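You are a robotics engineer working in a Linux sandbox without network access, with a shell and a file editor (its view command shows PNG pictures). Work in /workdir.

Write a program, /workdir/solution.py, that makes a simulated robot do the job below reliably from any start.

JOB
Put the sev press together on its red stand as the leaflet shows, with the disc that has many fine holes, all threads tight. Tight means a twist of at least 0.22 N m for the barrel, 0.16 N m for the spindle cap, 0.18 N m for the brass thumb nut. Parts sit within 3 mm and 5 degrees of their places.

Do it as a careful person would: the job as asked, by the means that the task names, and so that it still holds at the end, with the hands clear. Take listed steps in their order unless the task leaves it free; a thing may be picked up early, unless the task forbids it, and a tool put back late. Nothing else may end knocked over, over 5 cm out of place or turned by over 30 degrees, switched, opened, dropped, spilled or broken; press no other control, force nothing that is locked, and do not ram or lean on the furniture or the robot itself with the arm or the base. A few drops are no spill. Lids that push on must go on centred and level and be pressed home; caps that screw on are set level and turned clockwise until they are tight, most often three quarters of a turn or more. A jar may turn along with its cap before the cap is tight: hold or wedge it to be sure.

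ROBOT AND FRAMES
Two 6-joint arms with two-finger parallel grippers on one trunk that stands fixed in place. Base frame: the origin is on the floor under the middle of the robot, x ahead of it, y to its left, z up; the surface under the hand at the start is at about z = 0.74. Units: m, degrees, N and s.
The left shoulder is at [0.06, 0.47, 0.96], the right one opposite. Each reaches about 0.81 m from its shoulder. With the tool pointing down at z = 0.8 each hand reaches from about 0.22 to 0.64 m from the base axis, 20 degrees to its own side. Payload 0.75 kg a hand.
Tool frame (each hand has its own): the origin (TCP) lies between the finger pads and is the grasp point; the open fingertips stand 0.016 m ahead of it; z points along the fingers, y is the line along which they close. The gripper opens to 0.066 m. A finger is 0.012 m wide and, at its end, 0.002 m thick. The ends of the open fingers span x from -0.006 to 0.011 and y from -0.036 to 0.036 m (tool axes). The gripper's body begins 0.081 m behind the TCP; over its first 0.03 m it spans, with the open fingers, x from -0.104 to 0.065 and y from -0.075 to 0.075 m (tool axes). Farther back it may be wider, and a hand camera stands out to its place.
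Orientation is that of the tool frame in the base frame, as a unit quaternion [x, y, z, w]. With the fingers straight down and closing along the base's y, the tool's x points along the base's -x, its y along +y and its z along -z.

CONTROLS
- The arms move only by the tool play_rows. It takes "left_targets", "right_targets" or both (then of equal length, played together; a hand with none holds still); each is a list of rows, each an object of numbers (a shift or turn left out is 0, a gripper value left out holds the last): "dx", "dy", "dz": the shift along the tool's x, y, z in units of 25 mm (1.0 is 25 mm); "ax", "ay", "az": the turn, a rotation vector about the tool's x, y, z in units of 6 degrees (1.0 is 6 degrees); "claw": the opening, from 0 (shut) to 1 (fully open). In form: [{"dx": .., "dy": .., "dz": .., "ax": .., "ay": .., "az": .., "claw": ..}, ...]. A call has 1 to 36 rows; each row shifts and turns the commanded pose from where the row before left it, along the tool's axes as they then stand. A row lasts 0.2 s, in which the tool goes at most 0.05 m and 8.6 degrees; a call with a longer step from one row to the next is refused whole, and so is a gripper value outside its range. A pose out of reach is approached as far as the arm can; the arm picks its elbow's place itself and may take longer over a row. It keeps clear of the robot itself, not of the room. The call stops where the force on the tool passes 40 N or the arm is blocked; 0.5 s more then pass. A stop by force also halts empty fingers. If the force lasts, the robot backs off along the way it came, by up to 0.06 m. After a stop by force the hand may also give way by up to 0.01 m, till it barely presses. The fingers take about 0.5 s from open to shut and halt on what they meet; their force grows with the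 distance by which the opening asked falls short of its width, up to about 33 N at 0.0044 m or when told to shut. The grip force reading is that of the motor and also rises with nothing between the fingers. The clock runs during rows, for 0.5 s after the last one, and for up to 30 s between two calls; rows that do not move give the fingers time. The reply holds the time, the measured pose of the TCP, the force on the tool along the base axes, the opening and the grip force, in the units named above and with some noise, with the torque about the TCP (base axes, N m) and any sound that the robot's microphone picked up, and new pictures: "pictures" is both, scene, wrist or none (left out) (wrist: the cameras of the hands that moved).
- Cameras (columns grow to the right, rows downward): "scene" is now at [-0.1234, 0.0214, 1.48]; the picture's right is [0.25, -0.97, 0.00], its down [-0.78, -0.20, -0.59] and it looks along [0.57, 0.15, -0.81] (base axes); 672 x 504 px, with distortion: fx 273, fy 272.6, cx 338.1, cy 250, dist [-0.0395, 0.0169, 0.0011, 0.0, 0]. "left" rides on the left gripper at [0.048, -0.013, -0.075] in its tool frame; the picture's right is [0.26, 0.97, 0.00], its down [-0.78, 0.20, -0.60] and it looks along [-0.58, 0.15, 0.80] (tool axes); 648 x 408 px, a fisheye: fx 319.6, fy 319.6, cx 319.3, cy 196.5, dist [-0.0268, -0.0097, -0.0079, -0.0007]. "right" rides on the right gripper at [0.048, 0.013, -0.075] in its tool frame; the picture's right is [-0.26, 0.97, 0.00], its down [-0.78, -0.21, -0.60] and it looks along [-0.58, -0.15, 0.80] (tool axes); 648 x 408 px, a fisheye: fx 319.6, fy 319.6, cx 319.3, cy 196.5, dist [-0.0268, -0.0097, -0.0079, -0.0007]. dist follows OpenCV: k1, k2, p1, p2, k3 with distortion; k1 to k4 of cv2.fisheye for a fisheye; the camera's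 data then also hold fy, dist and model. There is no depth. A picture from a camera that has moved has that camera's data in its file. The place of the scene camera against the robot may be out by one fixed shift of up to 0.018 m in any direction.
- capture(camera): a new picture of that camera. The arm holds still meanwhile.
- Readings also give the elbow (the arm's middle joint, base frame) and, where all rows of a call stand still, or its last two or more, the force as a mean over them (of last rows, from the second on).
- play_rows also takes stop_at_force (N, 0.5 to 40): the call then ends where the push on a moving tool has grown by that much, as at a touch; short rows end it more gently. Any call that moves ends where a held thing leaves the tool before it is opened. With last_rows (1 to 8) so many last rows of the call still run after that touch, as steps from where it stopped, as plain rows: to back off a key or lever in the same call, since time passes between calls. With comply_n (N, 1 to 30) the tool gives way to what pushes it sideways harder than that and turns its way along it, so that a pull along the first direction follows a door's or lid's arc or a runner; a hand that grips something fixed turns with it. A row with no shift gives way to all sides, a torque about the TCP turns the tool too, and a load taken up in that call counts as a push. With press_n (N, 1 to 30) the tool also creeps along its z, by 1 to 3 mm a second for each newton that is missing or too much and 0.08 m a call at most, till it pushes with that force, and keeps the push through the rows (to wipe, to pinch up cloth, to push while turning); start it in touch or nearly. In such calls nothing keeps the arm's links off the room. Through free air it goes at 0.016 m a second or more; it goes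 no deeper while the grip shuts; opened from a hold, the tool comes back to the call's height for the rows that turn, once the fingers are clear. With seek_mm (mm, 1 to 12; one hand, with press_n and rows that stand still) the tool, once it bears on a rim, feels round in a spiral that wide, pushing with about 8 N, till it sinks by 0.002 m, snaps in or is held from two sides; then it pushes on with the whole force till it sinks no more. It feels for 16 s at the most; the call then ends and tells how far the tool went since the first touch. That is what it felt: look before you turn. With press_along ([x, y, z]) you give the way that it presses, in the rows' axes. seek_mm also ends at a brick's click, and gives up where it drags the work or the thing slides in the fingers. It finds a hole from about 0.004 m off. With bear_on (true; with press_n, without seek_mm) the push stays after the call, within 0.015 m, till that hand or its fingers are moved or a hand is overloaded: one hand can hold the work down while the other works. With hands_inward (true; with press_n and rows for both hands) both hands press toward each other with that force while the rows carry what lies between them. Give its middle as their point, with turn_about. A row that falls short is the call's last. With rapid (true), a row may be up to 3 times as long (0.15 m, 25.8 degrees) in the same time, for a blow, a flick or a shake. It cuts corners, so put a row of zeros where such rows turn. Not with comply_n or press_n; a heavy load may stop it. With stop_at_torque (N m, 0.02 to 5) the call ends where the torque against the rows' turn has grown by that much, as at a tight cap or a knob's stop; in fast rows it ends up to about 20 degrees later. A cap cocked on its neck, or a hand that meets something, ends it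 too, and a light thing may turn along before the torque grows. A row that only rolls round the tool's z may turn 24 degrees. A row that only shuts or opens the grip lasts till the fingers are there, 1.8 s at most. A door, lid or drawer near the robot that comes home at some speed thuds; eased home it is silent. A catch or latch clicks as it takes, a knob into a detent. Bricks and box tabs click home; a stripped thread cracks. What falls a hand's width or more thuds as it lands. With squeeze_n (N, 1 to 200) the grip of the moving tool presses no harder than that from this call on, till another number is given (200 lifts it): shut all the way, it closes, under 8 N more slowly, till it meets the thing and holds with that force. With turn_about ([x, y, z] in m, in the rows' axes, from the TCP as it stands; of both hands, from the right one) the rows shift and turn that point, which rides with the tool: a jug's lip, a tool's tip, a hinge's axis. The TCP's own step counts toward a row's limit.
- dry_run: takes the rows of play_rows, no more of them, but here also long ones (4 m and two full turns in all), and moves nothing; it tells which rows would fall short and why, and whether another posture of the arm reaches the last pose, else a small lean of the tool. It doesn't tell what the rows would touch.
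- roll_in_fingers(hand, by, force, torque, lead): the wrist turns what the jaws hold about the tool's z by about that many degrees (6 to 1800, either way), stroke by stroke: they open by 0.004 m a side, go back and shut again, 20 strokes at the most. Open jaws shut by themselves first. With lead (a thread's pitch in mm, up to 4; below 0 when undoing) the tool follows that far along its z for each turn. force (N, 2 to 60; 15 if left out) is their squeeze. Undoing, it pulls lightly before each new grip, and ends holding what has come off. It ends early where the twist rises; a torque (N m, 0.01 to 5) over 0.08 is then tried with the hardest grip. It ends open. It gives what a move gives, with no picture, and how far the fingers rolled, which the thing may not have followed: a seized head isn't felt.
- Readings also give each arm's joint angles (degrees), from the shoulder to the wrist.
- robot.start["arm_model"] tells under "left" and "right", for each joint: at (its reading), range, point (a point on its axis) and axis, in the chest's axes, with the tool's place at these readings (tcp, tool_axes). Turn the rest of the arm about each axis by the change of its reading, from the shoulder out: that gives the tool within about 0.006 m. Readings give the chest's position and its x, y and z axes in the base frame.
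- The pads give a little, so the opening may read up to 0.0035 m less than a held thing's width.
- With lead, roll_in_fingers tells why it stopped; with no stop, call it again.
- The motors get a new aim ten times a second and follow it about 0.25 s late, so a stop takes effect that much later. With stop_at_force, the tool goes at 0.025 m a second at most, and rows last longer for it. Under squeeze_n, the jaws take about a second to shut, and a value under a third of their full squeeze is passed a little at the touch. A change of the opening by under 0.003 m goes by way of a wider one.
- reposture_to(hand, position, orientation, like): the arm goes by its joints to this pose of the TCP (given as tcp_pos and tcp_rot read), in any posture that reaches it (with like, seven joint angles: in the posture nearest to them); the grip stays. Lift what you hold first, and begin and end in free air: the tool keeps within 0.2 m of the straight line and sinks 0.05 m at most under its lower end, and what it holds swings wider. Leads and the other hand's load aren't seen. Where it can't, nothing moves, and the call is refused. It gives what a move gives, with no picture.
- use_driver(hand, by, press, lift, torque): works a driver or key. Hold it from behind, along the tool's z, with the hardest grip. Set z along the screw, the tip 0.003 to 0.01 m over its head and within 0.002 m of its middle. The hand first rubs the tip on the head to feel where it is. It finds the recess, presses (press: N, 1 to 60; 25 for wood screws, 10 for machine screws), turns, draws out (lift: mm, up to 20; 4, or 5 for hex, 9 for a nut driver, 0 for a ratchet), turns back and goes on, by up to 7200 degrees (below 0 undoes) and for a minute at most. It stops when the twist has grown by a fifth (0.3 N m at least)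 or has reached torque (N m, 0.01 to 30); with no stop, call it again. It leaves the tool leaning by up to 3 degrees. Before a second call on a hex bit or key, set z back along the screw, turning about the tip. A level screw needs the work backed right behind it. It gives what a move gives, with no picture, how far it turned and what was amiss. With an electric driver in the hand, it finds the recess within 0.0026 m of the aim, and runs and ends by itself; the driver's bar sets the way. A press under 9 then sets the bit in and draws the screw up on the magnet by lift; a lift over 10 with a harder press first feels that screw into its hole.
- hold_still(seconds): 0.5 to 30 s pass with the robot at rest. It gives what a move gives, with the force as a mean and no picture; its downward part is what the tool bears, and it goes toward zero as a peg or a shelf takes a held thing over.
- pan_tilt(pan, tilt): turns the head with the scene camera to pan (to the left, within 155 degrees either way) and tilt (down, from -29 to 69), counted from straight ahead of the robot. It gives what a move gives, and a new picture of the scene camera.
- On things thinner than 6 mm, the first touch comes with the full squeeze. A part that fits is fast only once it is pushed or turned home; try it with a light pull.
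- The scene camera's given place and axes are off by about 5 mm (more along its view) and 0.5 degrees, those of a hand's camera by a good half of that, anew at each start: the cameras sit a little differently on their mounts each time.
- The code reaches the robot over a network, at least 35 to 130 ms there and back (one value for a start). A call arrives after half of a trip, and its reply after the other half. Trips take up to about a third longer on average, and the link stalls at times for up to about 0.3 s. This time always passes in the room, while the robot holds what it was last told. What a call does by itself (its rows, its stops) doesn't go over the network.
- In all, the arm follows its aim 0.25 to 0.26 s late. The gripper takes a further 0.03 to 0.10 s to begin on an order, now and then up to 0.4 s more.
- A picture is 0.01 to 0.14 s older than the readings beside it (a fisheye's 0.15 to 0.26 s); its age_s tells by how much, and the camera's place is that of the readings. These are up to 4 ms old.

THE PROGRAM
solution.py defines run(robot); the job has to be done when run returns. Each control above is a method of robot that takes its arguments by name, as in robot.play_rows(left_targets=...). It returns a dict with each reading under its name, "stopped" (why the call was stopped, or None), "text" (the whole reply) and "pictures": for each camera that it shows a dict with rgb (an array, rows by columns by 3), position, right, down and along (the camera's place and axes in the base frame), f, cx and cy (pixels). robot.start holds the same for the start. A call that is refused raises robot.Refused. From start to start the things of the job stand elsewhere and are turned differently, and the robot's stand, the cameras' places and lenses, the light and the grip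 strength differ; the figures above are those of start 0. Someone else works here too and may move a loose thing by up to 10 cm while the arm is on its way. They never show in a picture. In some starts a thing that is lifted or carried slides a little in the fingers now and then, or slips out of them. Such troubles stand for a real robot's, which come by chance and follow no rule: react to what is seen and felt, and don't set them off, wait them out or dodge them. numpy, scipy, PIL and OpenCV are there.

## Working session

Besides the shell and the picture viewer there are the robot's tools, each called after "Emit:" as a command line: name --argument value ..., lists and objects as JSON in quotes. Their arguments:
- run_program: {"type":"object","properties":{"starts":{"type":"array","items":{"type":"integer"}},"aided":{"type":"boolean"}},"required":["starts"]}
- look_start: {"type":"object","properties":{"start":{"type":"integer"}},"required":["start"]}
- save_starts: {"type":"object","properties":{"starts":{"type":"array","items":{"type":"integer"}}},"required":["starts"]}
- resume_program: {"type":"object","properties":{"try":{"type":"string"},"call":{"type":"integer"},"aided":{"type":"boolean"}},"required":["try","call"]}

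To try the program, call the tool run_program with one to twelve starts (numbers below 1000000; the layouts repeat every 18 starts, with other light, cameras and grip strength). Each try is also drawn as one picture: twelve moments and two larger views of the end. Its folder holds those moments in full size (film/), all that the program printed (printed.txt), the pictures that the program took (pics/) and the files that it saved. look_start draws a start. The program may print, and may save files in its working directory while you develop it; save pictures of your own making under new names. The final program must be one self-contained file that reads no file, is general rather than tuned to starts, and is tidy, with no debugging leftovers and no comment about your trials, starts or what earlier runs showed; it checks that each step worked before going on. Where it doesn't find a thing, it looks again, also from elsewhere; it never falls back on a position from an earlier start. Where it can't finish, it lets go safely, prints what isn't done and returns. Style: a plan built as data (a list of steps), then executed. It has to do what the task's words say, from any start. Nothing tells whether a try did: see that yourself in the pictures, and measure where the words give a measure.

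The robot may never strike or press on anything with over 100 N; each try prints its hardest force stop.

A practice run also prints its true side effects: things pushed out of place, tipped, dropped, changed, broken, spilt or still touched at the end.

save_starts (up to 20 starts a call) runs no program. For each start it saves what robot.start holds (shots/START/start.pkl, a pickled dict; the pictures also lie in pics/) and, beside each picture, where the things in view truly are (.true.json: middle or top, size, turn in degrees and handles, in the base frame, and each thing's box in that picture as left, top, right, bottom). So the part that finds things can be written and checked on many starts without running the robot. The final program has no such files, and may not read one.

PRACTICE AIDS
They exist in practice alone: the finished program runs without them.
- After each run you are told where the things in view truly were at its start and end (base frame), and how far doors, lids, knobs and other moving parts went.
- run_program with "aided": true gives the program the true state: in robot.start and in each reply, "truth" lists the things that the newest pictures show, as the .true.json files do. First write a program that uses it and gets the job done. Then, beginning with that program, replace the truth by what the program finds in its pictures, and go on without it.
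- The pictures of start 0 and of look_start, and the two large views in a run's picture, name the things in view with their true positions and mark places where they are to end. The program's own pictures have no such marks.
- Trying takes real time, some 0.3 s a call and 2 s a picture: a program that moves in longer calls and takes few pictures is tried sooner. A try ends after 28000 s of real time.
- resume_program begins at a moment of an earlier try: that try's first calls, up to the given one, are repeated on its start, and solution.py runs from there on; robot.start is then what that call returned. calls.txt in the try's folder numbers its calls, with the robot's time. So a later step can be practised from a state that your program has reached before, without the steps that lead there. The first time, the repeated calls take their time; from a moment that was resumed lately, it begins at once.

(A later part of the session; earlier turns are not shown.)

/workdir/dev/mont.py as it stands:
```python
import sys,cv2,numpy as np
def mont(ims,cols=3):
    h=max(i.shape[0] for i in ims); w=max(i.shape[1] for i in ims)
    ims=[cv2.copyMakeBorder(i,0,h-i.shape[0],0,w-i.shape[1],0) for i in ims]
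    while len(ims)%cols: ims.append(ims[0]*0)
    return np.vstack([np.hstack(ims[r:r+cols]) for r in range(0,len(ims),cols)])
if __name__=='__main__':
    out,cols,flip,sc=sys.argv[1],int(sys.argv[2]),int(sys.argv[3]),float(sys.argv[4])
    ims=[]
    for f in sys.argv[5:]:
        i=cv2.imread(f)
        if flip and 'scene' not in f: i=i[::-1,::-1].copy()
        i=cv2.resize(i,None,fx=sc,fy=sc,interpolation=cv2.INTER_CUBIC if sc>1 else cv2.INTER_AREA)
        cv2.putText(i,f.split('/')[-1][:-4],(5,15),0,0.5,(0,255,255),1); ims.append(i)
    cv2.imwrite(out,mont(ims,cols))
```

View /workdir/pics/m.png

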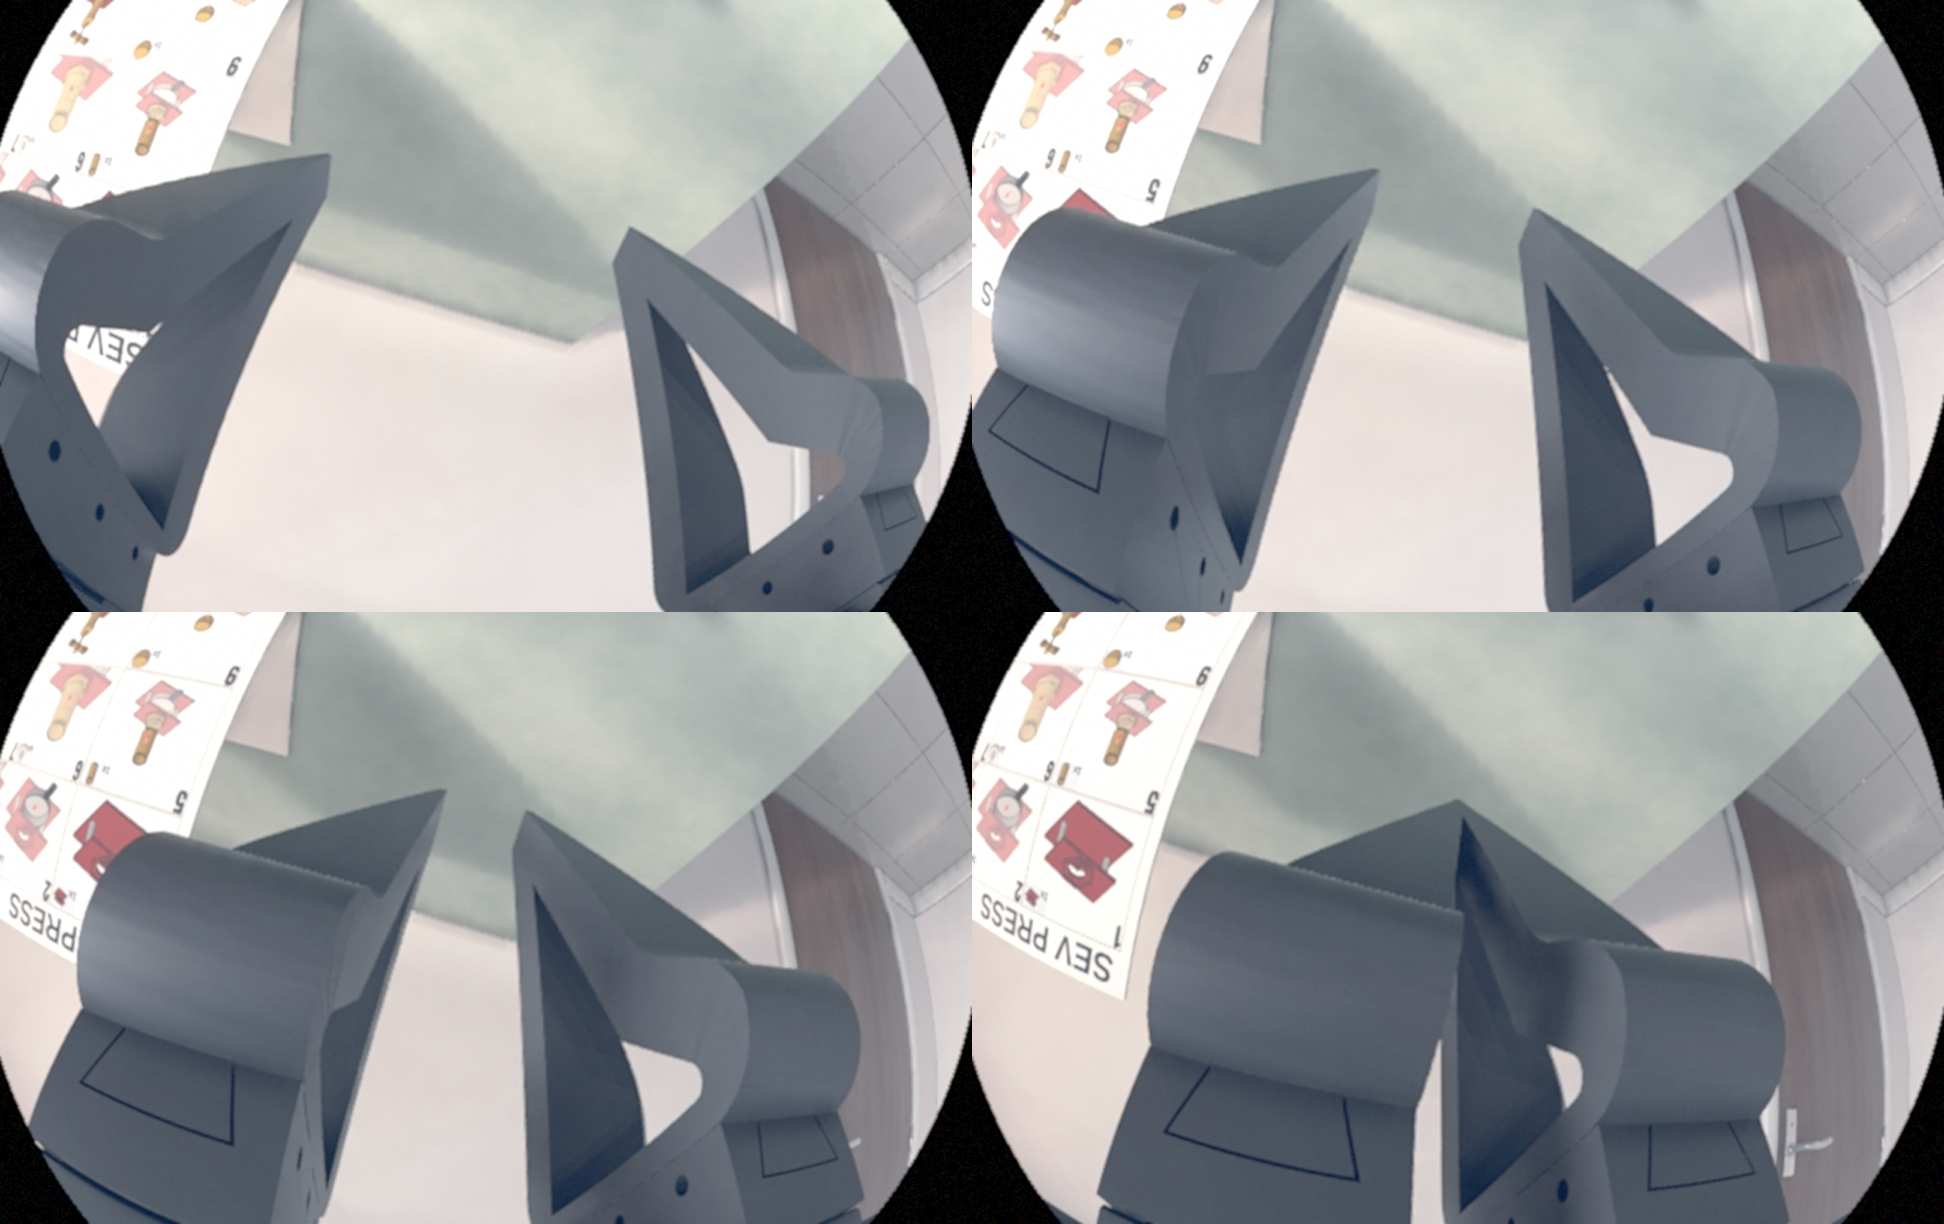

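```bash
cd /workdir; cat > dev/a2.py <<'E'
import sys; sys.path.insert(0,'dev')
from lib0 import *
from scipy.optimize import least_squares
st,log=pickle.load(open('runs/005_start5/log.pkl','rb'))
def mount(st,log,c):
    Rs=[];ts=[]
    for tag,cc,r,last in log:
        if cc!=c: continue
        Rm=Rot.from_quat(last[c+'_tcp_rot']).as_matrix(); P=r['pictures'][c]
        Rs.append(Rm.T@np.c_[P['right'],P['down'],P['along']]); ts.append(Rm.T@(P['position']-last[c+'_tcp_pos']))
    return Rot.from_matrix(Rs).mean().as_matrix(),np.mean(ts,0)
for s in (5,7,10):
    a=pickle.load(open(f'runs/005_start{s}/log.pkl','rb'))
    for c in('left','right'): R,t=mount(*a,c); print(s,c,t,R.T.ravel())
Rs={'left':[],'right':[]};ts={'left':[],'right':[]}
for s in range(18):
    d=pickle.load(open(f'shots/{s}/start.pkl','rb'))
    for c in Rs:
        R,t=mount(0,[(0,c,d,d)],c); Rs[c].append(R); ts[c].append(t)
    if s<4: print([(d['pictures'][c]['cx'],d['pictures'][c]['cy'],d['pictures'][c]['dist']) for c in ('left','right','scene')])
for c in Rs: print(c,np.mean(ts[c],0),np.std(ts[c],0),np.mean(Rs[c],0).T.ravel(),np.std(Rs[c],0).max())
R,t=mount(st,log,'left'); P=st['pictures']['left']
def proj(X,t):
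    c=(X-t)@R; r=np.hypot(c[...,0],c[...,1]); th=np.arctan2(r,c[...,2]); k=P['dist']
    d=th*(1+k[0]*th**2+k[1]*th**4+k[2]*th**6+k[3]*th**8)/r
    return np.stack([P['f']*d*c[...,0]+P['cx'],P['f']*d*c[...,1]+P['cy']],-1)
O=[(0.0661,(0,0),-1,dict(A=(329,153),B=(329,192),C=(180,546),D=(162,239),E=(292,219),F=(165,528),G=(322,153))),
(0.0661,(0,0),1,dict(A=(630,227),B=(614,263),C=(657,608),D=(803,374),E=(648,298),F=(688,592),G=(634,228))),
(0.0329,(972,0),-1,dict(A=(1379,168),B=(1377,207),C=(1250,582),D=(1277,268),E=(1351,238),F=(1243,563),G=(1372,168),H=(998,368),I=(1168,438))),
(0.0329,(972,0),1,dict(A=(1534,208),B=(1520,246),D=(1675,352),E=(1546,282),F=(1574,601),G=(1539,209),H=(1842,490),I=(1750,506))),
(0.0169,(0,612),-1,dict(A=(445,790),B=(440,828),G=(438,789),H=(84,1010),I=(302,1080))),
(0.0169,(0,612),1,dict(A=(526,811),B=(514,849),E=(535,886),F=(553,1213),G=(532,812),H=(838,1112),I=(722,1123))),
(0.0,(972,612),1,dict(A=(1458,800),D=(1545,941),H=(1760,1120),I=(1604,1122))),]
N='ABCDEFGHI'
def res(x):
    X=dict(zip(N,x[1:].reshape(-1,3))); out=[]
    for w,o,s,D in O:
        for k,px in D.items():
            out+=list(proj(X[k]*[1,s,1]+[0,s*w/2,0],t+[0,x[0],0])-((np.array(px)-o+0.5)/1.5-0.5))
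    return out
r=least_squares(res,np.zeros(1+3*len(N))); print(r.x[0],np.std(r.fun)); 
for k,X in zip(N,r.x[1:].reshape(-1,3)): print(k,(X*1e3).round(1))
t=t+[0,r.x[0],0]
def onplane(px,o,ax,val):
    f=lambda v: proj(np.insert(v,ax,val),t)-((np.array(px)-o+0.5)/1.5-0.5)
    return (np.insert(least_squares(f,[0.,-0.02]).x,ax,val)*1e3).round(1)
for px in [(803,374),(850,376),(872,390),(883,425),(876,470),(850,495),(760,560),(690,608)]: print('inner',onplane(px,(0,0),1,0.033))
L=[(0.0661,(0,0),-1,(75,208)),(0.0661,(0,0),1,(850,374)),(0.0329,(972,0),-1,(1165,228)),(0.0329,(972,0),1,(1756,360)),(0.0169,(0,612),-1,(235,849)),(0.0169,(0,612),1,(746,962)),(0,(972,612),-1,(1290,864)),(0,(972,612),1,(1665,948))]
G=r.x[1:].reshape(-1,3)[6]
def res2(x):
    out=[]
    for (w,o,s,px),u in zip(L,x[2:]):
        X=G+u*np.array([x[0],x[1],-1]); out+=list(proj(X*[1,s,1]+[0,s*w/2,0],t)-((np.array(px)-o+0.5)/1.5-0.5))
    return out
r2=least_squares(res2,np.r_[0.2,0.3,np.ones(8)*0.04]); print(r2.x,np.std(r2.fun))
E
python3 dev/a2.py
```

```text
5 left [ 0.0481 -0.0126 -0.0748] [ 0.2571  0.9664  0.0002 -0.7761  0.2066 -0.5958 -0.5758  0.153   0.8031]
5 right [ 0.0481  0.013  -0.0743] [-0.2554  0.9668  0.0012 -0.7769 -0.2045 -0.5955 -0.5755 -0.153   0.8034]
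7 left [ 0.0482 -0.0125 -0.0748] [ 0.2559  0.9667  0.0001 -0.7751  0.2052 -0.5976 -0.5777  0.1529  0.8018]
7 right [ 0.0482  0.0129 -0.0744] [-0.256   0.9667 -0.001  -0.7744 -0.2057 -0.5983 -0.5785 -0.1524  0.8013]
10 left [ 0.048  -0.0127 -0.0748] [ 0.2563  0.9666 -0.0011 -0.776   0.2051 -0.5965 -0.5763  0.1537  0.8026]
10 right [ 0.0482  0.0126 -0.0741] [-0.2573  0.9663 -0.0019 -0.7756 -0.2077 -0.596  -0.5764 -0.1519  0.803 ]
[(319.3, 196.5, array([-0.0268, -0.0097, -0.0079, -0.0007])), (319.3, 196.5, array([-0.0268, -0.0097, -0.0079, -0.0007])), (338.1, 250.0, array([-0.0395,  0.0169,  0.0011,  0.    ,  0.    ]))]
[(319.3, 196.5, array([-0.0268, -0.0097, -0.0079, -0.0007])), (319.3, 196.5, array([-0.0268, -0.0097, -0.0079, -0.0007])), (338.1, 250.0, array([-0.0395,  0.0169,  0.0011,  0.    ,  0.    ]))]
[(319.3, 196.5, array([-0.0268, -0.0097, -0.0079, -0.0007])), (319.3, 196.5, array([-0.0268, -0.0097, -0.0079, -0.0007])), (338.1, 250.0, array([-0.0395,  0.0169,  0.0011,  0.    ,  0.    ]))]
[(319.3, 196.5, array([-0.0268, -0.0097, -0.0079, -0.0007])), (319.3, 196.5, array([-0.0268, -0.0097, -0.0079, -0.0007])), (338.1, 250.0, array([-0.0395,  0.0169,  0.0011,  0.    ,  0.    ]))]
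left [ 0.0482 -0.0128 -0.0748] [0.0003 0.0003 0.0002] [ 0.2562  0.9666 -0.0007 -0.7754  0.2051 -0.5972 -0.5771  0.1536  0.8021] 0.0013632522820174833
right [ 0.0482  0.0128 -0.0744] [0.0003 0.0003 0.0003] [-0.2563  0.9666  0.0002 -0.7755 -0.2055 -0.597  -0.577  -0.1532  0.8023] 0.0013010793895518677
0.0007723075914258286 24.51591336803403
A [ 9.5  0.4 16.9]
B [ 1.5 -0.5 14.4]
C [-24.3   6.7 -54.8]
D [ 21.8   4.7 -40. ]
E [ 3.4  2.  -1.7]
F [-14.7   6.7 -55.4]
G [ 9.1  2.  17.9]
H [ 20.9  25.6 -59.4]
I [-22582821.3  41687005.8 -34743155.3]
inner [ 24.8  33.  -44.1]
inner [ 29.9  33.  -49.7]
inner [ 31.3  33.  -53.2]
inner [ 30.4  33.  -57.1]
inner [ 27.4  33.  -60.4]
inner [ 23.4  33.  -60.4]
inner [  8.3  33.  -59.8]
inner [ -6.9  33.  -60.4]
[0.2102 0.3787 0.0537 0.0545 0.0509 0.0537 0.0533 0.0537 0.0519 0.053 ] 1.2594898166043855
```

```bash
cd /workdir; sed -i 's/np.zeros(1+3\*len(N)))/np.r_[0,np.tile([0.01,0,-0.04],len(N))])/' dev/a2.py; python3 dev/a2.py | tail -19
cat > dev/v0.py <<'E'
import numpy as np, cv2, pickle, time
from scipy.spatial import ConvexHull
from scipy.spatial.transform import Rotation
np.set_printoptions(precision=4, suppress=True, linewidth=200)
MM=1e-3
def frame(R=None,p=(0,0,0)):
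    T=np.eye(4); T[:3,3]=p
    if R is not None: T[:3,:3]=R
    return T
def turn(v): return cv2.Rodrigues(np.asarray(v,float))[0]
def rz(d): return turn([0,0,np.radians(d)])
def nudge(x): return frame(turn(x[3:6]),x[:3])
def moved(T,P): return P@T[:3,:3].T+T[:3,3]
inv=np.linalg.inv
class Solid:
    def __init__(s,stuff,points,hole=None):
        s.stuff,s.hole=stuff,hole
        s.points=np.asarray(points,float)*MM
        hull=ConvexHull(s.points)
        s.planes=hull.equations[np.unique(hull.equations.round(5),axis=0,return_index=True)[1]]
        face,corner=np.nonzero(hull.neighbors>np.arange(len(hull.simplices))[:,None])
        sides=np.stack([hull.equations[face],hull.equations[hull.neighbors[face,corner]]],1)
        ends=np.stack([hull.simplices[face,(corner+k)%3] for k in (1,2)],1)
        bend=(sides[:,0,:3]*sides[:,1,:3]).sum(1)
        real=bend<0.9999
        s.sides,s.ends,s.sharp=sides[real],ends[real],bend[real]<0.8
    def span(s,eye,rays):
        slope=rays@s.planes[:,:3].T
        slope[np.abs(slope)<1e-12]=1e-12
        t=-(s.planes[:,:3]@eye+s.planes[:,3])/slope
        return np.where(slope<0,t,-np.inf).max(1),np.where(slope>0,t,np.inf).min(1)
    def depth(s,eye,rays):
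        near,far=s.span(eye,rays)
        if s.hole:
            a,b=s.hole.span(eye,rays)
            near=np.where((a<=near+1e-7)&(near<b),b+1e-6,near)
        return np.where((near<far)&(near>0),near,np.inf)
    def edges(s,eye,gap):
        facing=s.sides[:,:,:3]@eye+s.sides[:,:,3]>0
        ends=s.ends[s.sharp|((facing[:,0]!=facing[:,1])&(s.stuff is not None))]
        a,b=s.points[ends[:,0]],s.points[ends[:,1]]
        n=np.maximum(1,np.round(np.linalg.norm(b-a,axis=1)/gap)).astype(int)
        k=np.repeat(np.arange(len(n)),n)
        u=(np.arange(n.sum())-(np.cumsum(n)-n)[k]+0.5)/n[k]
        s.dbg=(ends[k],u)
        return a[k]+(b-a)[k]*u[:,None],(b-a)[k]/n[k,None]
def lathe(*rings,n=40,at=(0,0)):
    a=np.arange(n)*2*np.pi/n
    return [(at[0]+d/2/np.cos(np.pi/n)*np.cos(t),at[1]+d/2/np.cos(np.pi/n)*np.sin(t),z) for d,z in rings for t in a]
def rod(d,z0,z1,**k): return lathe((d,z0),(d,z1),**k)
def box(sx,sy,z0,z1,at=(0,0)): return [(at[0]+i*sx/2,at[1]+j*sy/2,z) for i in(-1,1) for j in(-1,1) for z in(z0,z1)]
def hole(p): return Solid(None,p)
def soft(x,lo,hi): return np.clip((x-lo)/(hi-lo),0,1)
class Picture:
    def __init__(s,shot):
        s.shot=shot
        s.read=frame(Rotation.from_matrix(np.c_[shot['right'],shot['down'],shot['along']]).as_matrix(),shot['position'])
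        s.f=np.array([shot['f'],shot.get('fy',shot['f'])]); s.c=np.array([shot['cx'],shot['cy']]); s.k=shot['dist']; s.fish=shot['model']=='fisheye'
        rgb=shot['rgb'].astype(np.float32)
        s.rgb=cv2.GaussianBlur(rgb,(0,0),0.7)*(180/np.percentile(rgb,85))
        r,g,b=np.moveaxis(np.log(s.rgb+12),2,0)
        u,v=r-g,g-b
        s.maps={'red':soft(u-np.maximum(v,0)*1.2,0.12,0.4),'brass':soft(v,0.22,0.5)*soft(u,-0.2,0.0),'dark':soft(-s.rgb.max(2),-110,-60)}
        h,w=u.shape; y,x=np.mgrid[:h,:w]
        s.valid=((np.hypot(x-s.c[0],y-s.c[1])<(318 if s.fish else 1e4))&(x>1)&(y>1)&(x<w-2)&(y<h-2)).astype(np.float32)
    def pixels(s,P):
        x,y,z=np.moveaxis(P,-1,0); k=s.k
        if s.fish:
            r=np.hypot(x,y)+1e-12; t=np.minimum(np.arctan2(r,z),1.4); q=t*t
            d=t*(1+q*(k[0]+q*(k[1]+q*(k[2]+q*k[3]))))/r; x,y=x*d,y*d
        else:
            z=np.maximum(z,1e-3); x,y=x/z,y/z; q=x*x+y*y; d=1+q*(k[0]+q*(k[1]+q*k[4]))
            x,y=x*d+2*k[2]*x*y+k[3]*(q+2*x*x),y*d+k[2]*(q+2*y*y)+2*k[3]*x*y
        return np.stack([x,y],-1)*s.f+s.c
def sample(img,px):
    p=px.reshape(px.shape[0],-1,2).astype(np.float32)
    return cv2.remap(img,p,None,cv2.INTER_LINEAR).reshape(px.shape[:-1]+img.shape[2:])
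def cast(scene,P):
    """scene: list of (solids, T cam<-obj)"""
    rays=P/np.linalg.norm(P,axis=1)[:,None]
    D=[];names=[]
    for solids,T in scene:
        eye=inv(T)[:3,3]; r=rays@T[:3,:3]
        for so in solids: D.append(so.depth(eye,r)); names.append(so.stuff)
    D=np.array(D+[np.full(len(P),9.)])
    return D.min(0),np.array(names+[''])[D.argmin(0)]
def outline(pic,solids,T,others=(),gap_px=5):
    eye=inv(T)[:3,3]; gap=gap_px*np.linalg.norm(eye-solids[0].points.mean(0))/pic.f[0]
    bodies=[b for so in solids for b in (so,so.hole) if b]
    E=[b.edges(eye,gap) for b in bodies]
    off=np.cumsum([0]+[len(b.points) for b in bodies])
    ids=np.vstack([np.c_[b.dbg[0]+o,b.dbg[1]] for b,o in zip(bodies,off)])
    X,A=np.vstack([e[0] for e in E]),np.vstack([e[1] for e in E])
    P=moved(T,X); A=A@T[:3,:3].T; dist=np.linalg.norm(P,axis=1)
    side=np.cross(P,A); side*=(dist/pic.f[0]/np.linalg.norm(side,axis=1))[:,None]
    scene=[(solids,T)]+list(others)
    n=len(P); d,name=cast(scene,np.vstack([P,P-1.5*side,P+1.5*side,P-4*side,P+4*side])); d=d.reshape(5,n); name=name.reshape(5,n)
    px=pic.pixels(P); t=pic.pixels(P+A/2)-pic.pixels(P-A/2); ln=np.linalg.norm(t,axis=1); N=t[:,::-1]*[1,-1]/ln[:,None]
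    N*=np.sign(((pic.pixels(P+side)-px)*N).sum(1))[:,None]
    ok=(d[0]>dist-0.0004)&(sample(pic.valid,px)>0.99)
    if solids[0].stuff!='finger': ok&=(name!='finger').all(0)
    return dict(X=X[ok],px=px[ok],N=N[ok],a=name[1][ok],b=name[2][ok],len=ln[ok],ids=ids[ok],jump=np.abs(d[1]-d[2])[ok])
def profile(pic,o,reach,step=0.5):
    d=np.arange(-reach-3,reach+3.01,step); N=o['N']; t=N[:,::-1]*[1,-1]
    line=o['px'][:,None]+d[None,:,None]*N[:,None]
    line=line[:,:,None]+np.array([-1.5,0,1.5])[None,None,:,None]*t[:,None,None]
    col=sample(pic.rgb,line).mean(2); line=line[:,:,1]
    m=int(3/step); e=int(round(1/step))
    g=np.linalg.norm(col[:,m+e:len(d)-m+e]-col[:,m-e:len(d)-m-e],axis=2)/2
    agree=np.zeros_like(g); known=np.zeros(len(g))
    for name,mp in pic.maps.items():
        sg=(o['a']==name)*1.-(o['b']==name)
        if sg.any():
            v=sample(mp,line); agree+=sg[:,None]*(v[:,:-2*m]-v[:,2*m:]); known+=np.abs(sg)
    v=sample(pic.valid,line); g*=(v[:,:-2*m]*v[:,2*m:])>0.99
    agree=np.where(known[:,None]>0,np.clip(agree/np.maximum(known,1)[:,None]*2,0.1,1),0.5)
    return d[m:-m],g,agree
def match(pic,o,reach):
    d,g,agree=profile(pic,o,reach)
    peak=np.zeros(g.shape,bool); peak[:,1:-1]=(g[:,1:-1]>=g[:,:-2])&(g[:,1:-1]>g[:,2:])
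    sc=peak*agree*g/(g+12)*np.exp(-0.5*(d/reach)**2)
    k=np.clip(sc.argmax(1),1,len(d)-2); i=np.arange(len(k))
    a,b,c=g[i,k-1],g[i,k],g[i,k+1]
    off=d[k]+np.clip((a-c)/np.minimum(2*(a-2*b+c),-1e-6),-.5,.5)*(d[1]-d[0])
    o['at']=o['px']+off[:,None]*o['N']; o['w']=sc[i,k]*(b>2)*np.minimum(o['len']/4,1); o['off']=off
    return o
def solve(res,x,sig,iters=4,scale=1.0,x0=None):
    x0=np.zeros_like(x) if x0 is None else x0
    for _ in range(iters):
        r,w=res(x); J=np.stack([(res(x+e*1e-6)[0]-r)/1e-6 for e in np.eye(len(x))],1)
        w=w/(1+(r/scale)**2)**2
        H=J.T@(J*w[:,None])+np.diag(1/sig**2)
        x=x-np.linalg.solve(H,J.T@(w*r)+(x-x0)/sig**2)
    return x,H
def draw(pic,os,sc=2,crop=None):
    im=cv2.resize(np.clip(pic.rgb,0,255).astype(np.uint8)[:,:,::-1],None,fx=sc,fy=sc,interpolation=cv2.INTER_CUBIC)
    for o in os:
        for p,off,w in zip(o['px'],o.get('off',o['len']*0),o.get('w',o['len'])):
            cv2.circle(im,tuple((((p+.5)*sc-.5)*16).astype(int)),16,(0,255,0) if abs(off)<0.8 and w>0 else (255,0,255),-1,cv2.LINE_AA,4)
    if crop:
        c=np.vstack([o['px'] for o in os]); c=((c.min(0)+c.max(0))/2*sc) if len(c) else np.array([300,200.])*sc
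        im=cv2.getRectSubPix(im,crop,tuple(map(float,c.round())))
    return im[::-1,::-1].copy() if pic.fish else im
def fingers(w):
    out=[]
    for s in(-1,1):
        blade=[(9.5,0,16.5),(1.5,0,15.5),(9.2,1.6,16.5),(1.5,1.6,15.5),(26,0,-60),(26,30,-60),(-16,0,-60),(-16,8,-60)]
        knuckle=[(25.5+6.5*np.cos(a),y,-54.5+6.5*np.sin(a)) for a in np.arange(12)*np.pi/6 for y in (0,27)]
        foot=[(x,y,z) for x in(-16,26) for y in(0,27) for z in(-60,-90)]
        out+=[Solid('finger',(np.array(p)+[0,w/2/MM,0])*[1,s,1]) for p in(blade,knuckle,foot)]
    return out
MOUNT={h:frame(Rotation.from_matrix(np.array([[.2563*s,.9666,0],[-.7754,.2053*s,-.5971],[-.577,.1533*s,.8022]]).T).as_matrix(),[.0482,-.0128*s,-.0746]) for h,s in(('left',1),('right',-1))}
E
cat > dev/a3.py <<'E'
import sys; sys.path.insert(0,'dev')
from v0 import *
from mont import mont
def stand(d):
    return [Solid('red',box(150,132,0,d['zb'])),Solid('red',box(d['tx'],d['ty'],d['z0'],d['z1']),hole(rod(d['hd'],d['z0'],d['z1']))),
      Solid('red',rod(d['ho'],d['z1'],d['z2'],n=6),hole(rod(d['hi'],d['z1'],d['z2'],n=6))),Solid('red',box(d['sx'],d['sy'],d['zb'],d['sz'],at=(0,d['sat'])))]+[Solid('steel',rod(d['pd'],d['zb'],d['z0'],at=(s*d['px'],0),n=16)) for s in(-1,1)]
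D=dict(zb=6,tx=150,ty=84,z0=58,z1=66,hd=44,ho=68,hi=61,z2=72,sx=60,sy=6,sz=16,sat=54,pd=14,px=64)
def fit(pic,S,T,others,reaches,sig,x=None):
    x=np.zeros(6) if x is None else x
    for reach in reaches:
        o=match(pic,outline(pic,S,nudge(x)@T,others),reach)
        w=o['w']*((o['a']!=o['b'])|(reach<4))*(o['a']!='steel')*(o['b']!='steel')
        x,H=solve(lambda x:(((pic.pixels(moved(nudge(x)@T,o['X']))-o['at'])*o['N']).sum(1),w),x,sig,scale=max(1,reach/2))
    return nudge(x)@T,match(pic,outline(pic,S,nudge(x)@T,others),3)
if __name__=='__main__':
  out={}
  for s in (7,5,10):
    st,log=pickle.load(open(f'runs/005_start{s}/log.pkl','rb'))
    t=[t for t in st['truth'] if t['name']=='press stand'][0]
    W=frame(rz(t['yaw']),[*t['centre'][:2],0.74]); S=stand(D); ims=[]; out[s]=[]
    for tag,c,r,last in log:
        if tag!='stand': continue
        pic=Picture(r['pictures'][c]); oth=[(fingers(0.062),inv(MOUNT[c]))]
        T,o=fit(pic,S,inv(pic.read)@W,oth,[40,30,20,10,6,4,3],np.r_[[.005]*3,[.05]*3]); out[s].append(T)
        ims.append(draw(pic,[o],2.4,(640,520)))
    if s==7: cv2.imwrite('pics/m.png',mont(ims[::5][:9],3))
  pickle.dump(out,open('dev/standT.pkl','wb'))
E
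time python3 dev/a3.py
```

```text
0.0008090877494297034 1.1306498603558757
A [ 9.6  0.3 16.7]
B [ 1.6 -0.6 14.2]
C [-24.1   6.7 -54.9]
D [ 21.8   4.6 -40. ]
E [ 3.5  2.  -1.9]
F [-14.6   6.6 -55.4]
G [ 9.1  1.9 17.7]
H [ 21.   25.5 -59.5]
I [ 20.3   7.8 -59. ]
inner [ 24.8  33.  -44.1]
inner [ 29.9  33.  -49.7]
inner [ 31.3  33.  -53.2]
inner [ 30.4  33.  -57.2]
inner [ 27.4  33.  -60.4]
inner [ 23.4  33.  -60.4]
inner [  8.3  33.  -59.8]
inner [ -6.8  33.  -60.4]
[0.2101 0.3792 0.0535 0.0544 0.0508 0.0536 0.0531 0.0536 0.0518 0.0529] 1.2710668756567935
real	0m22.858s
user	0m40.970s
sys	0m0.280s
```

View /workdir/pics/m.png

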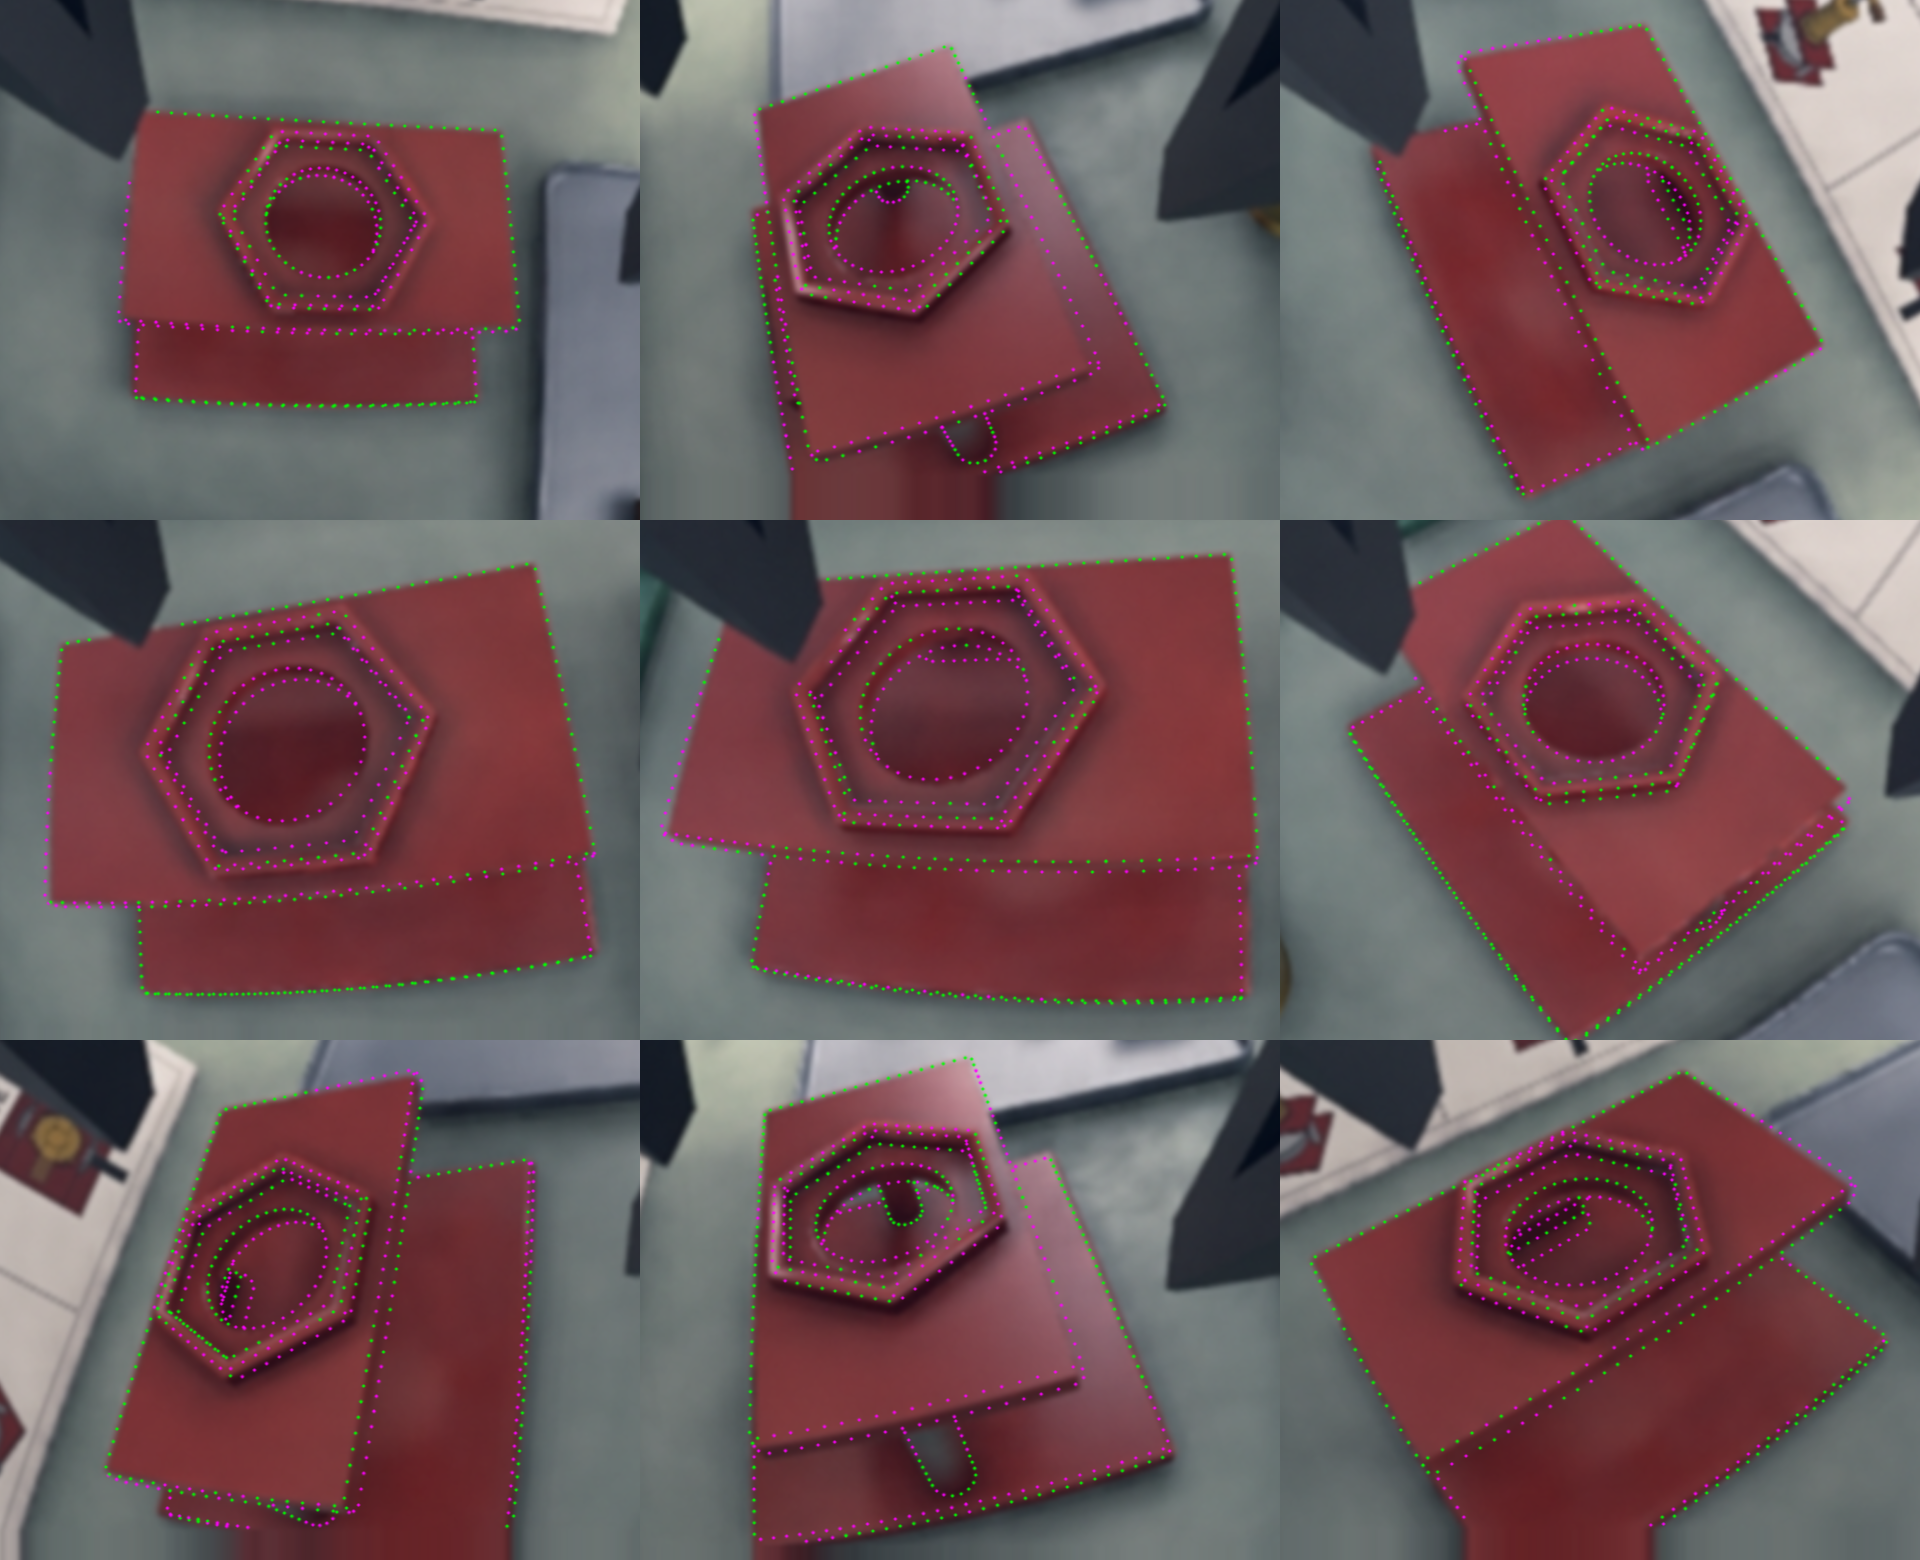

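```bash
cd /workdir; cat > dev/dims.py <<'E'
from v0 import *
def allpts(S): return np.vstack([b.points for so in S for b in (so,so.hole) if b])
def fitdims(model,D,views,free=None,reaches=(5,4,3,3,2,2),sigd=2.0,wf=None,verbose=True):
    """views: list of dict(pic,T,oth,sig,T0) ; pose delta in object frame"""
    free=list(D) if free is None else free
    for reach in reaches:
        S=model(D); P0=allpts(S); dP=[(allpts(model({**D,k:D[k]+0.01}))-P0)/0.01 for k in free]
        H=np.eye(len(free))/sigd**2; g=np.zeros(len(free)); keep=[]; rs=[]
        for v in views:
            pic,T=v['pic'],v['T']; o=match(pic,outline(pic,S,T,v['oth']),reach); v['o']=o
            f=lambda T,X:((pic.pixels(moved(T,X))-o['at'])*o['N']).sum(1)
            r=f(T,o['X']); i,j,u=o['ids'].T; i=i.astype(int); j=j.astype(int); u=u[:,None]
            Jp=np.stack([(f(T@nudge(e*1e-6),o['X'])-r)/1e-6 for e in np.eye(6)],1)
            Jd=np.stack([(f(T,o['X']+(d[i]*(1-u)+d[j]*u)*0.01)-r)/0.01 for d in dP],1)
            w=o['w']/(1+(r/max(1,reach/3))**2)**2
            if wf: w=w*wf(o)
            E=inv(v.get('T0',T))@T; x=np.r_[E[:3,3],Rotation.from_matrix(E[:3,:3]).as_rotvec()]
            A=Jp.T@(Jp*w[:,None])+np.diag(1/v['sig']**2); B=Jp.T@(Jd*w[:,None]); a=Jp.T@(w*r)+x/v['sig']**2
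            H+=Jd.T@(Jd*w[:,None])-B.T@np.linalg.solve(A,B); g+=Jd.T@(w*r)-B.T@np.linalg.solve(A,a); keep.append((A,B,a)); rs.append(np.sqrt((w*r*r).sum()/w.sum()))
        dd=-np.linalg.solve(H,g)
        for k,d in zip(free,dd): D[k]+=d
        for v,(A,B,a) in zip(views,keep): v['T']=v['T']@nudge(-np.linalg.solve(A,a+B@dd)); v['H']=A
    if verbose: print('rms',np.mean(rs).round(3),{k:round(float(D[k]),2) for k in free})
    return D
E
cat > dev/a4.py <<'E'
import sys; sys.path.insert(0,'dev')
from a3 import *
from dims import *
Ts=pickle.load(open('dev/standT.pkl','rb'))
oth=[(fingers(0.062),inv(MOUNT['left']))]
V={}
for s in Ts:
    st,log=pickle.load(open(f'runs/005_start{s}/log.pkl','rb'))
    V[s]=[dict(pic=Picture(r['pictures'][c]),T=T,oth=oth,sig=np.ones(6)) for (tag,c,r,last),T in zip(log,Ts[s])]
    fitdims(stand,dict(D),V[s])
D=fitdims(stand,dict(D),sum(V.values(),[]))
pickle.dump({s:[(v['T'],v['H'],v['pic'].read) for v in V[s]] for s in V},open('dev/standT2.pkl','wb'))
E
export OPENBLAS_NUM_THREADS=1; time python3 dev/a4.py
cat >> dev/v0.py <<'E'
class Chain:
    def __init__(s,model,chest=(0,0,.96)):
        k=[0,1,3,4,5,6]
        s.at=np.radians(model['at'])[k]; s.limits=np.radians(model['range'])[k]
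        s.points=np.array(model['point'])[k]+chest; s.axes=np.array(model['axis'])[k]; s.axes/=np.linalg.norm(s.axes,axis=1)[:,None]
        s.tool=frame(Rotation.from_matrix(np.array(model['tool_axes']).T).as_matrix(),np.array(model['tcp'])+chest)
    def links(s,q):
        T=np.eye(4); A=[];P=[]
        for axis,point,a in zip(s.axes,s.points,q-s.at):
            A.append(T[:3,:3]@axis); P.append(moved(T,point))
            R=turn(axis*a); T=T@frame(R,point-R@point)
        return T@s.tool,np.array(A),np.array(P)
    def pose(s,q): return s.links(q)[0]
    def joints(s,T,q):
        q=np.array(q,float)
        for _ in range(60):
            F,A,P=s.links(q)
            e=np.r_[T[:3,3]-F[:3,3],Rotation.from_matrix(T[:3,:3]@F[:3,:3].T).as_rotvec()]
            if np.abs(e).max()<1e-7: return q
            J=np.c_[np.cross(A,F[:3,3]-P),A].T
            d=np.linalg.solve(J.T@J+1e-7*np.eye(6),J.T@e)
            q+=d*min(1,0.35/np.abs(d).max()); q[2]=max(q[2],0.22)
def vec(T): return np.r_[T[:3,3],Rotation.from_matrix(T[:3,:3]).as_rotvec()]
def jq(last,h): return np.radians(last[h+'_joint angles'])[[0,1,3,4,5,6]]
E
cat > dev/a5.py <<'E'
import sys; sys.path.insert(0,'dev')
from v0 import *
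from scipy.optimize import least_squares
Ts=pickle.load(open('dev/standT2.pkl','rb'))
for s in Ts:
    st,log=pickle.load(open(f'runs/005_start{s}/log.pkl','rb'))
    t=[t for t in st['truth'] if t['name']=='press stand'][0]
    W=frame(rz(t['yaw']),[*t['centre'][:2],0.74]); C=Chain(st['arm_model']['left']); M=MOUNT['left']
    Q=np.array([C.joints(rd@inv(M),jq(l[3],'left')) for (T,H,rd),l in zip(Ts[s],log)])
    def load(q):
        F,A,P=C.links(q); z=F[:3,2]
        masses=[(1,0.8,(P[1]+P[2]*2)/3),(2,0.35,(P[2]+P[3])/2),(3,0.4,(P[3]+P[4])/2),(4,0.12,P[4]+z*.04),(5,0.6,P[4]+z*.1)]
        return np.array([sum(A[j]@np.cross(c-P[j],[0,0,-9.8*m]) for k,m,c in masses if k>=j) for j in range(6)])
    G=np.array([load(q) for q in Q])
    def res(x,full=False):
        Wx=W@nudge([x[18],x[19],0,0,0,x[20]]); out=[]; B=x[21:].reshape(-1,6)
        for (T,H,rd),q,g,b in zip(Ts[s],Q,G,B):
            cam=C.pose(q+x[:6]+x[6:12]*g+b)@M@nudge(x[12:18])
            out.append(np.linalg.cholesky(H).T@vec(inv(T)@inv(cam)@Wx))
        return np.r_[np.ravel(out),B.ravel()/0.004,x[:6]/0.05,x[6:12]/0.05,x[12:15]/0.003,x[15:18]/0.005,x[18:20]/0.0003,x[20]/0.005]
    n=len(Q); sp=np.zeros((12*n+21,21+6*n)); sp[:,:21]=1
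    for i in range(n): sp[6*i:6*i+6,21+6*i:27+6*i]=1; sp[6*n+6*i:6*n+6*i+6,21+6*i:27+6*i]=1
    from scipy.optimize._numdiff import approx_derivative
    x=np.zeros(21+6*n)
    for it in range(4):
        J=approx_derivative(res,x,sparsity=sp,method='2-point',abs_step=1e-6).toarray(); x-=np.linalg.lstsq(J,res(x),rcond=None)[0]
    B=np.degrees(x[21:].reshape(-1,6))
    print(s,'off',np.degrees(x[:6]).round(2),'flex deg/Nm',np.degrees(x[6:12]).round(2),'mount',(x[12:15]*1e3).round(1),np.degrees(x[15:18]).round(2),'resid',B.std(0).round(2), res(x)[:6*n].std())
    if s==7:
        for i in range(24): print(np.degrees(Q[i]).round().astype(int),G[i,1:5].round(2),(B[i]+np.degrees(x[6:12]*G[i])).round(1))
E
python3 dev/a5.py
```

```text
rms 0.327 {'zb': 0.08, 'tx': 144.19, 'ty': 80.47, 'z0': 53.81, 'z1': 59.88, 'hd': 43.79, 'ho': 66.1, 'hi': 59.7, 'z2': 66.17, 'sx': 57.33, 'sy': 8.55, 'sz': 9.4, 'sat': 53.4, 'pd': 13.97, 'px': 61.82}
rms 0.349 {'zb': 0.33, 'tx': 145.76, 'ty': 81.78, 'z0': 54.07, 'z1': 60.1, 'hd': 44.2, 'ho': 66.51, 'hi': 60.45, 'z2': 66.29, 'sx': 57.62, 'sy': 3.93, 'sz': 9.0, 'sat': 52.62, 'pd': 13.5, 'px': 62.93}
rms 0.374 {'zb': 0.96, 'tx': 145.84, 'ty': 81.11, 'z0': 53.52, 'z1': 60.15, 'hd': 44.66, 'ho': 66.21, 'hi': 61.17, 'z2': 65.58, 'sx': 59.44, 'sy': 5.07, 'sz': 12.56, 'sat': 55.79, 'pd': 14.41, 'px': 61.72}
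rms 0.367 {'zb': 0.03, 'tx': 147.93, 'ty': 81.62, 'z0': 58.17, 'z1': 63.74, 'hd': 44.51, 'ho': 67.4, 'hi': 61.49, 'z2': 70.33, 'sx': 58.95, 'sy': 4.54, 'sz': 14.48, 'sat': 55.56, 'pd': 13.73, 'px': 62.2}
7 off [-0.5  -1.88  1.06  2.19 -2.4  -1.5 ] flex deg/Nm [-0.    0.1   0.16  1.42  1.29  0.02] mount [ 0.4 -5.  11. ] [ 0.34 -0.13 -0.08] resid [0.21 0.14 0.13 0.16 0.08 0.17] 1.2258768907027127
[30 14 85 11 86 17] [ 5.88  3.36 -0.12 -0.05] [-0.2  0.5  0.5 -0.1  0.1 -0. ]
[30 16 85 11 86 17] [ 6.04  3.31 -0.12 -0.07] [-0.2  0.5  0.5 -0.1  0.   0.1]
[30 14 83 11 86 17] [ 5.93  3.38 -0.12 -0.04] [-0.2  0.4  0.5 -0.1  0.1  0. ]
[ 56 -11 129 -23  48  43] [3.21 3.21 0.16 0.13] [ 0.1  0.2  0.5  0.2 -0.  -0.1]
[  21    1  113   13   53 -101] [ 4.59  3.27 -0.1   0.13] [-0.3  0.2  0.8 -0.2  0.2 -0.3]
[  21    2  112   13   53 -101] [ 4.65  3.3  -0.1   0.14] [-0.2  0.3  0.5 -0.4  0.5 -0.3]
[  20    3  113   13   54 -102] [ 4.68  3.22 -0.1   0.11] [-0.3  0.2  0.9 -0.2  0.2 -0.3]
[ 34   4 112  -5  53 -62] [4.8  3.24 0.04 0.13] [ 0.1  0.6  0.5 -0.   0.1  0.1]
[ 50   0 114 -17  47 110] [4.49 3.37 0.12 0.2 ] [ 0.2  0.5  0.4  0.1  0.2 -0. ]
[ 50  -1 114 -17  47 111] [4.42 3.4  0.13 0.2 ] [ 0.2  0.5  0.4  0.1  0.2 -0.1]
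[ 50   0 114 -17  46 110] [4.56 3.37 0.12 0.2 ] [ 0.2  0.4  0.4  0.1  0.3 -0. ]
[38 13 81  1 88  7] [ 5.9   3.41 -0.01 -0.02] [-0.   0.5  0.5  0.  -0.   0. ]
[ 31   9 107   5  58 -31] [ 5.24  3.18 -0.04  0.08] [ 0.   0.6  0.5 -0.1  0.   0.1]
[ 31   7 107   5  57 -32] [ 5.09  3.24 -0.05  0.1 ] [ 0.1  0.6  0.5 -0.1  0.   0.1]
[ 31   9 107   5  58 -31] [ 5.24  3.15 -0.04  0.06] [ 0.   0.7  0.5 -0.1 -0.   0.1]
[41 35 66 -5 92 27] [ 7.61  3.23  0.06 -0.14] [ 0.1  0.8  0.6  0.1 -0.2  0.2]
[36 39 54  5 99 66] [ 7.94  3.3  -0.06 -0.13] [-0.9  0.4  0.9  0.8 -0.1 -0.6]
[36 41 54  5 99 66] [ 8.03  3.26 -0.06 -0.16] [ 0.1  0.8  0.8 -0.3 -0.2  0.2]
[36 39 52  6 99 66] [ 7.96  3.32 -0.06 -0.12] [-0.   0.8  0.7 -0.1 -0.1  0.1]
[ 27  26  82  10  82 -26] [ 6.79  3.18 -0.1  -0.1 ] [-0.   0.8  0.6 -0.3 -0.2  0.1]
[44 31 77 -9 81 39] [ 7.22  3.17  0.09 -0.1 ] [ 0.2  0.8  0.5  0.1 -0.2  0.2]
[44 33 77 -9 81 39] [ 7.3   3.1   0.09 -0.13] [ 0.2  0.8  0.4  0.1 -0.2  0.1]
[43 31 76 -9 81 39] [ 7.23  3.19  0.09 -0.1 ] [ 0.2  0.7  0.5  0.1 -0.2  0.2]
[41 18 77  1 82 83] [ 6.38  3.47 -0.01  0.04] [-0.3  0.4  0.7  0.2  0.  -0.1]
5 off [-0.17 -1.09  0.45 -0.07  0.66  4.85] flex deg/Nm [ 0.    0.   -0.09  1.88  2.44 -0.  ] mount [ 0.9 -3.9 10.4] [0.26 0.16 0.05] resid [0.26 0.15 0.23 0.21 0.19 0.14] 1.9902825516825
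10 off [-1.37 -2.08  1.06  4.13 -1.23 -1.07] flex deg/Nm [-0.    0.13  0.04  2.24  3.16  0.03] mount [ 2.5 -2.5 14.3] [-0.13  0.27  0.19] resid [0.18 0.16 0.22 0.17 0.22 0.15] 1.600475064424752
real	0m29.015s
user	0m27.220s
sys	0m1.390s
```

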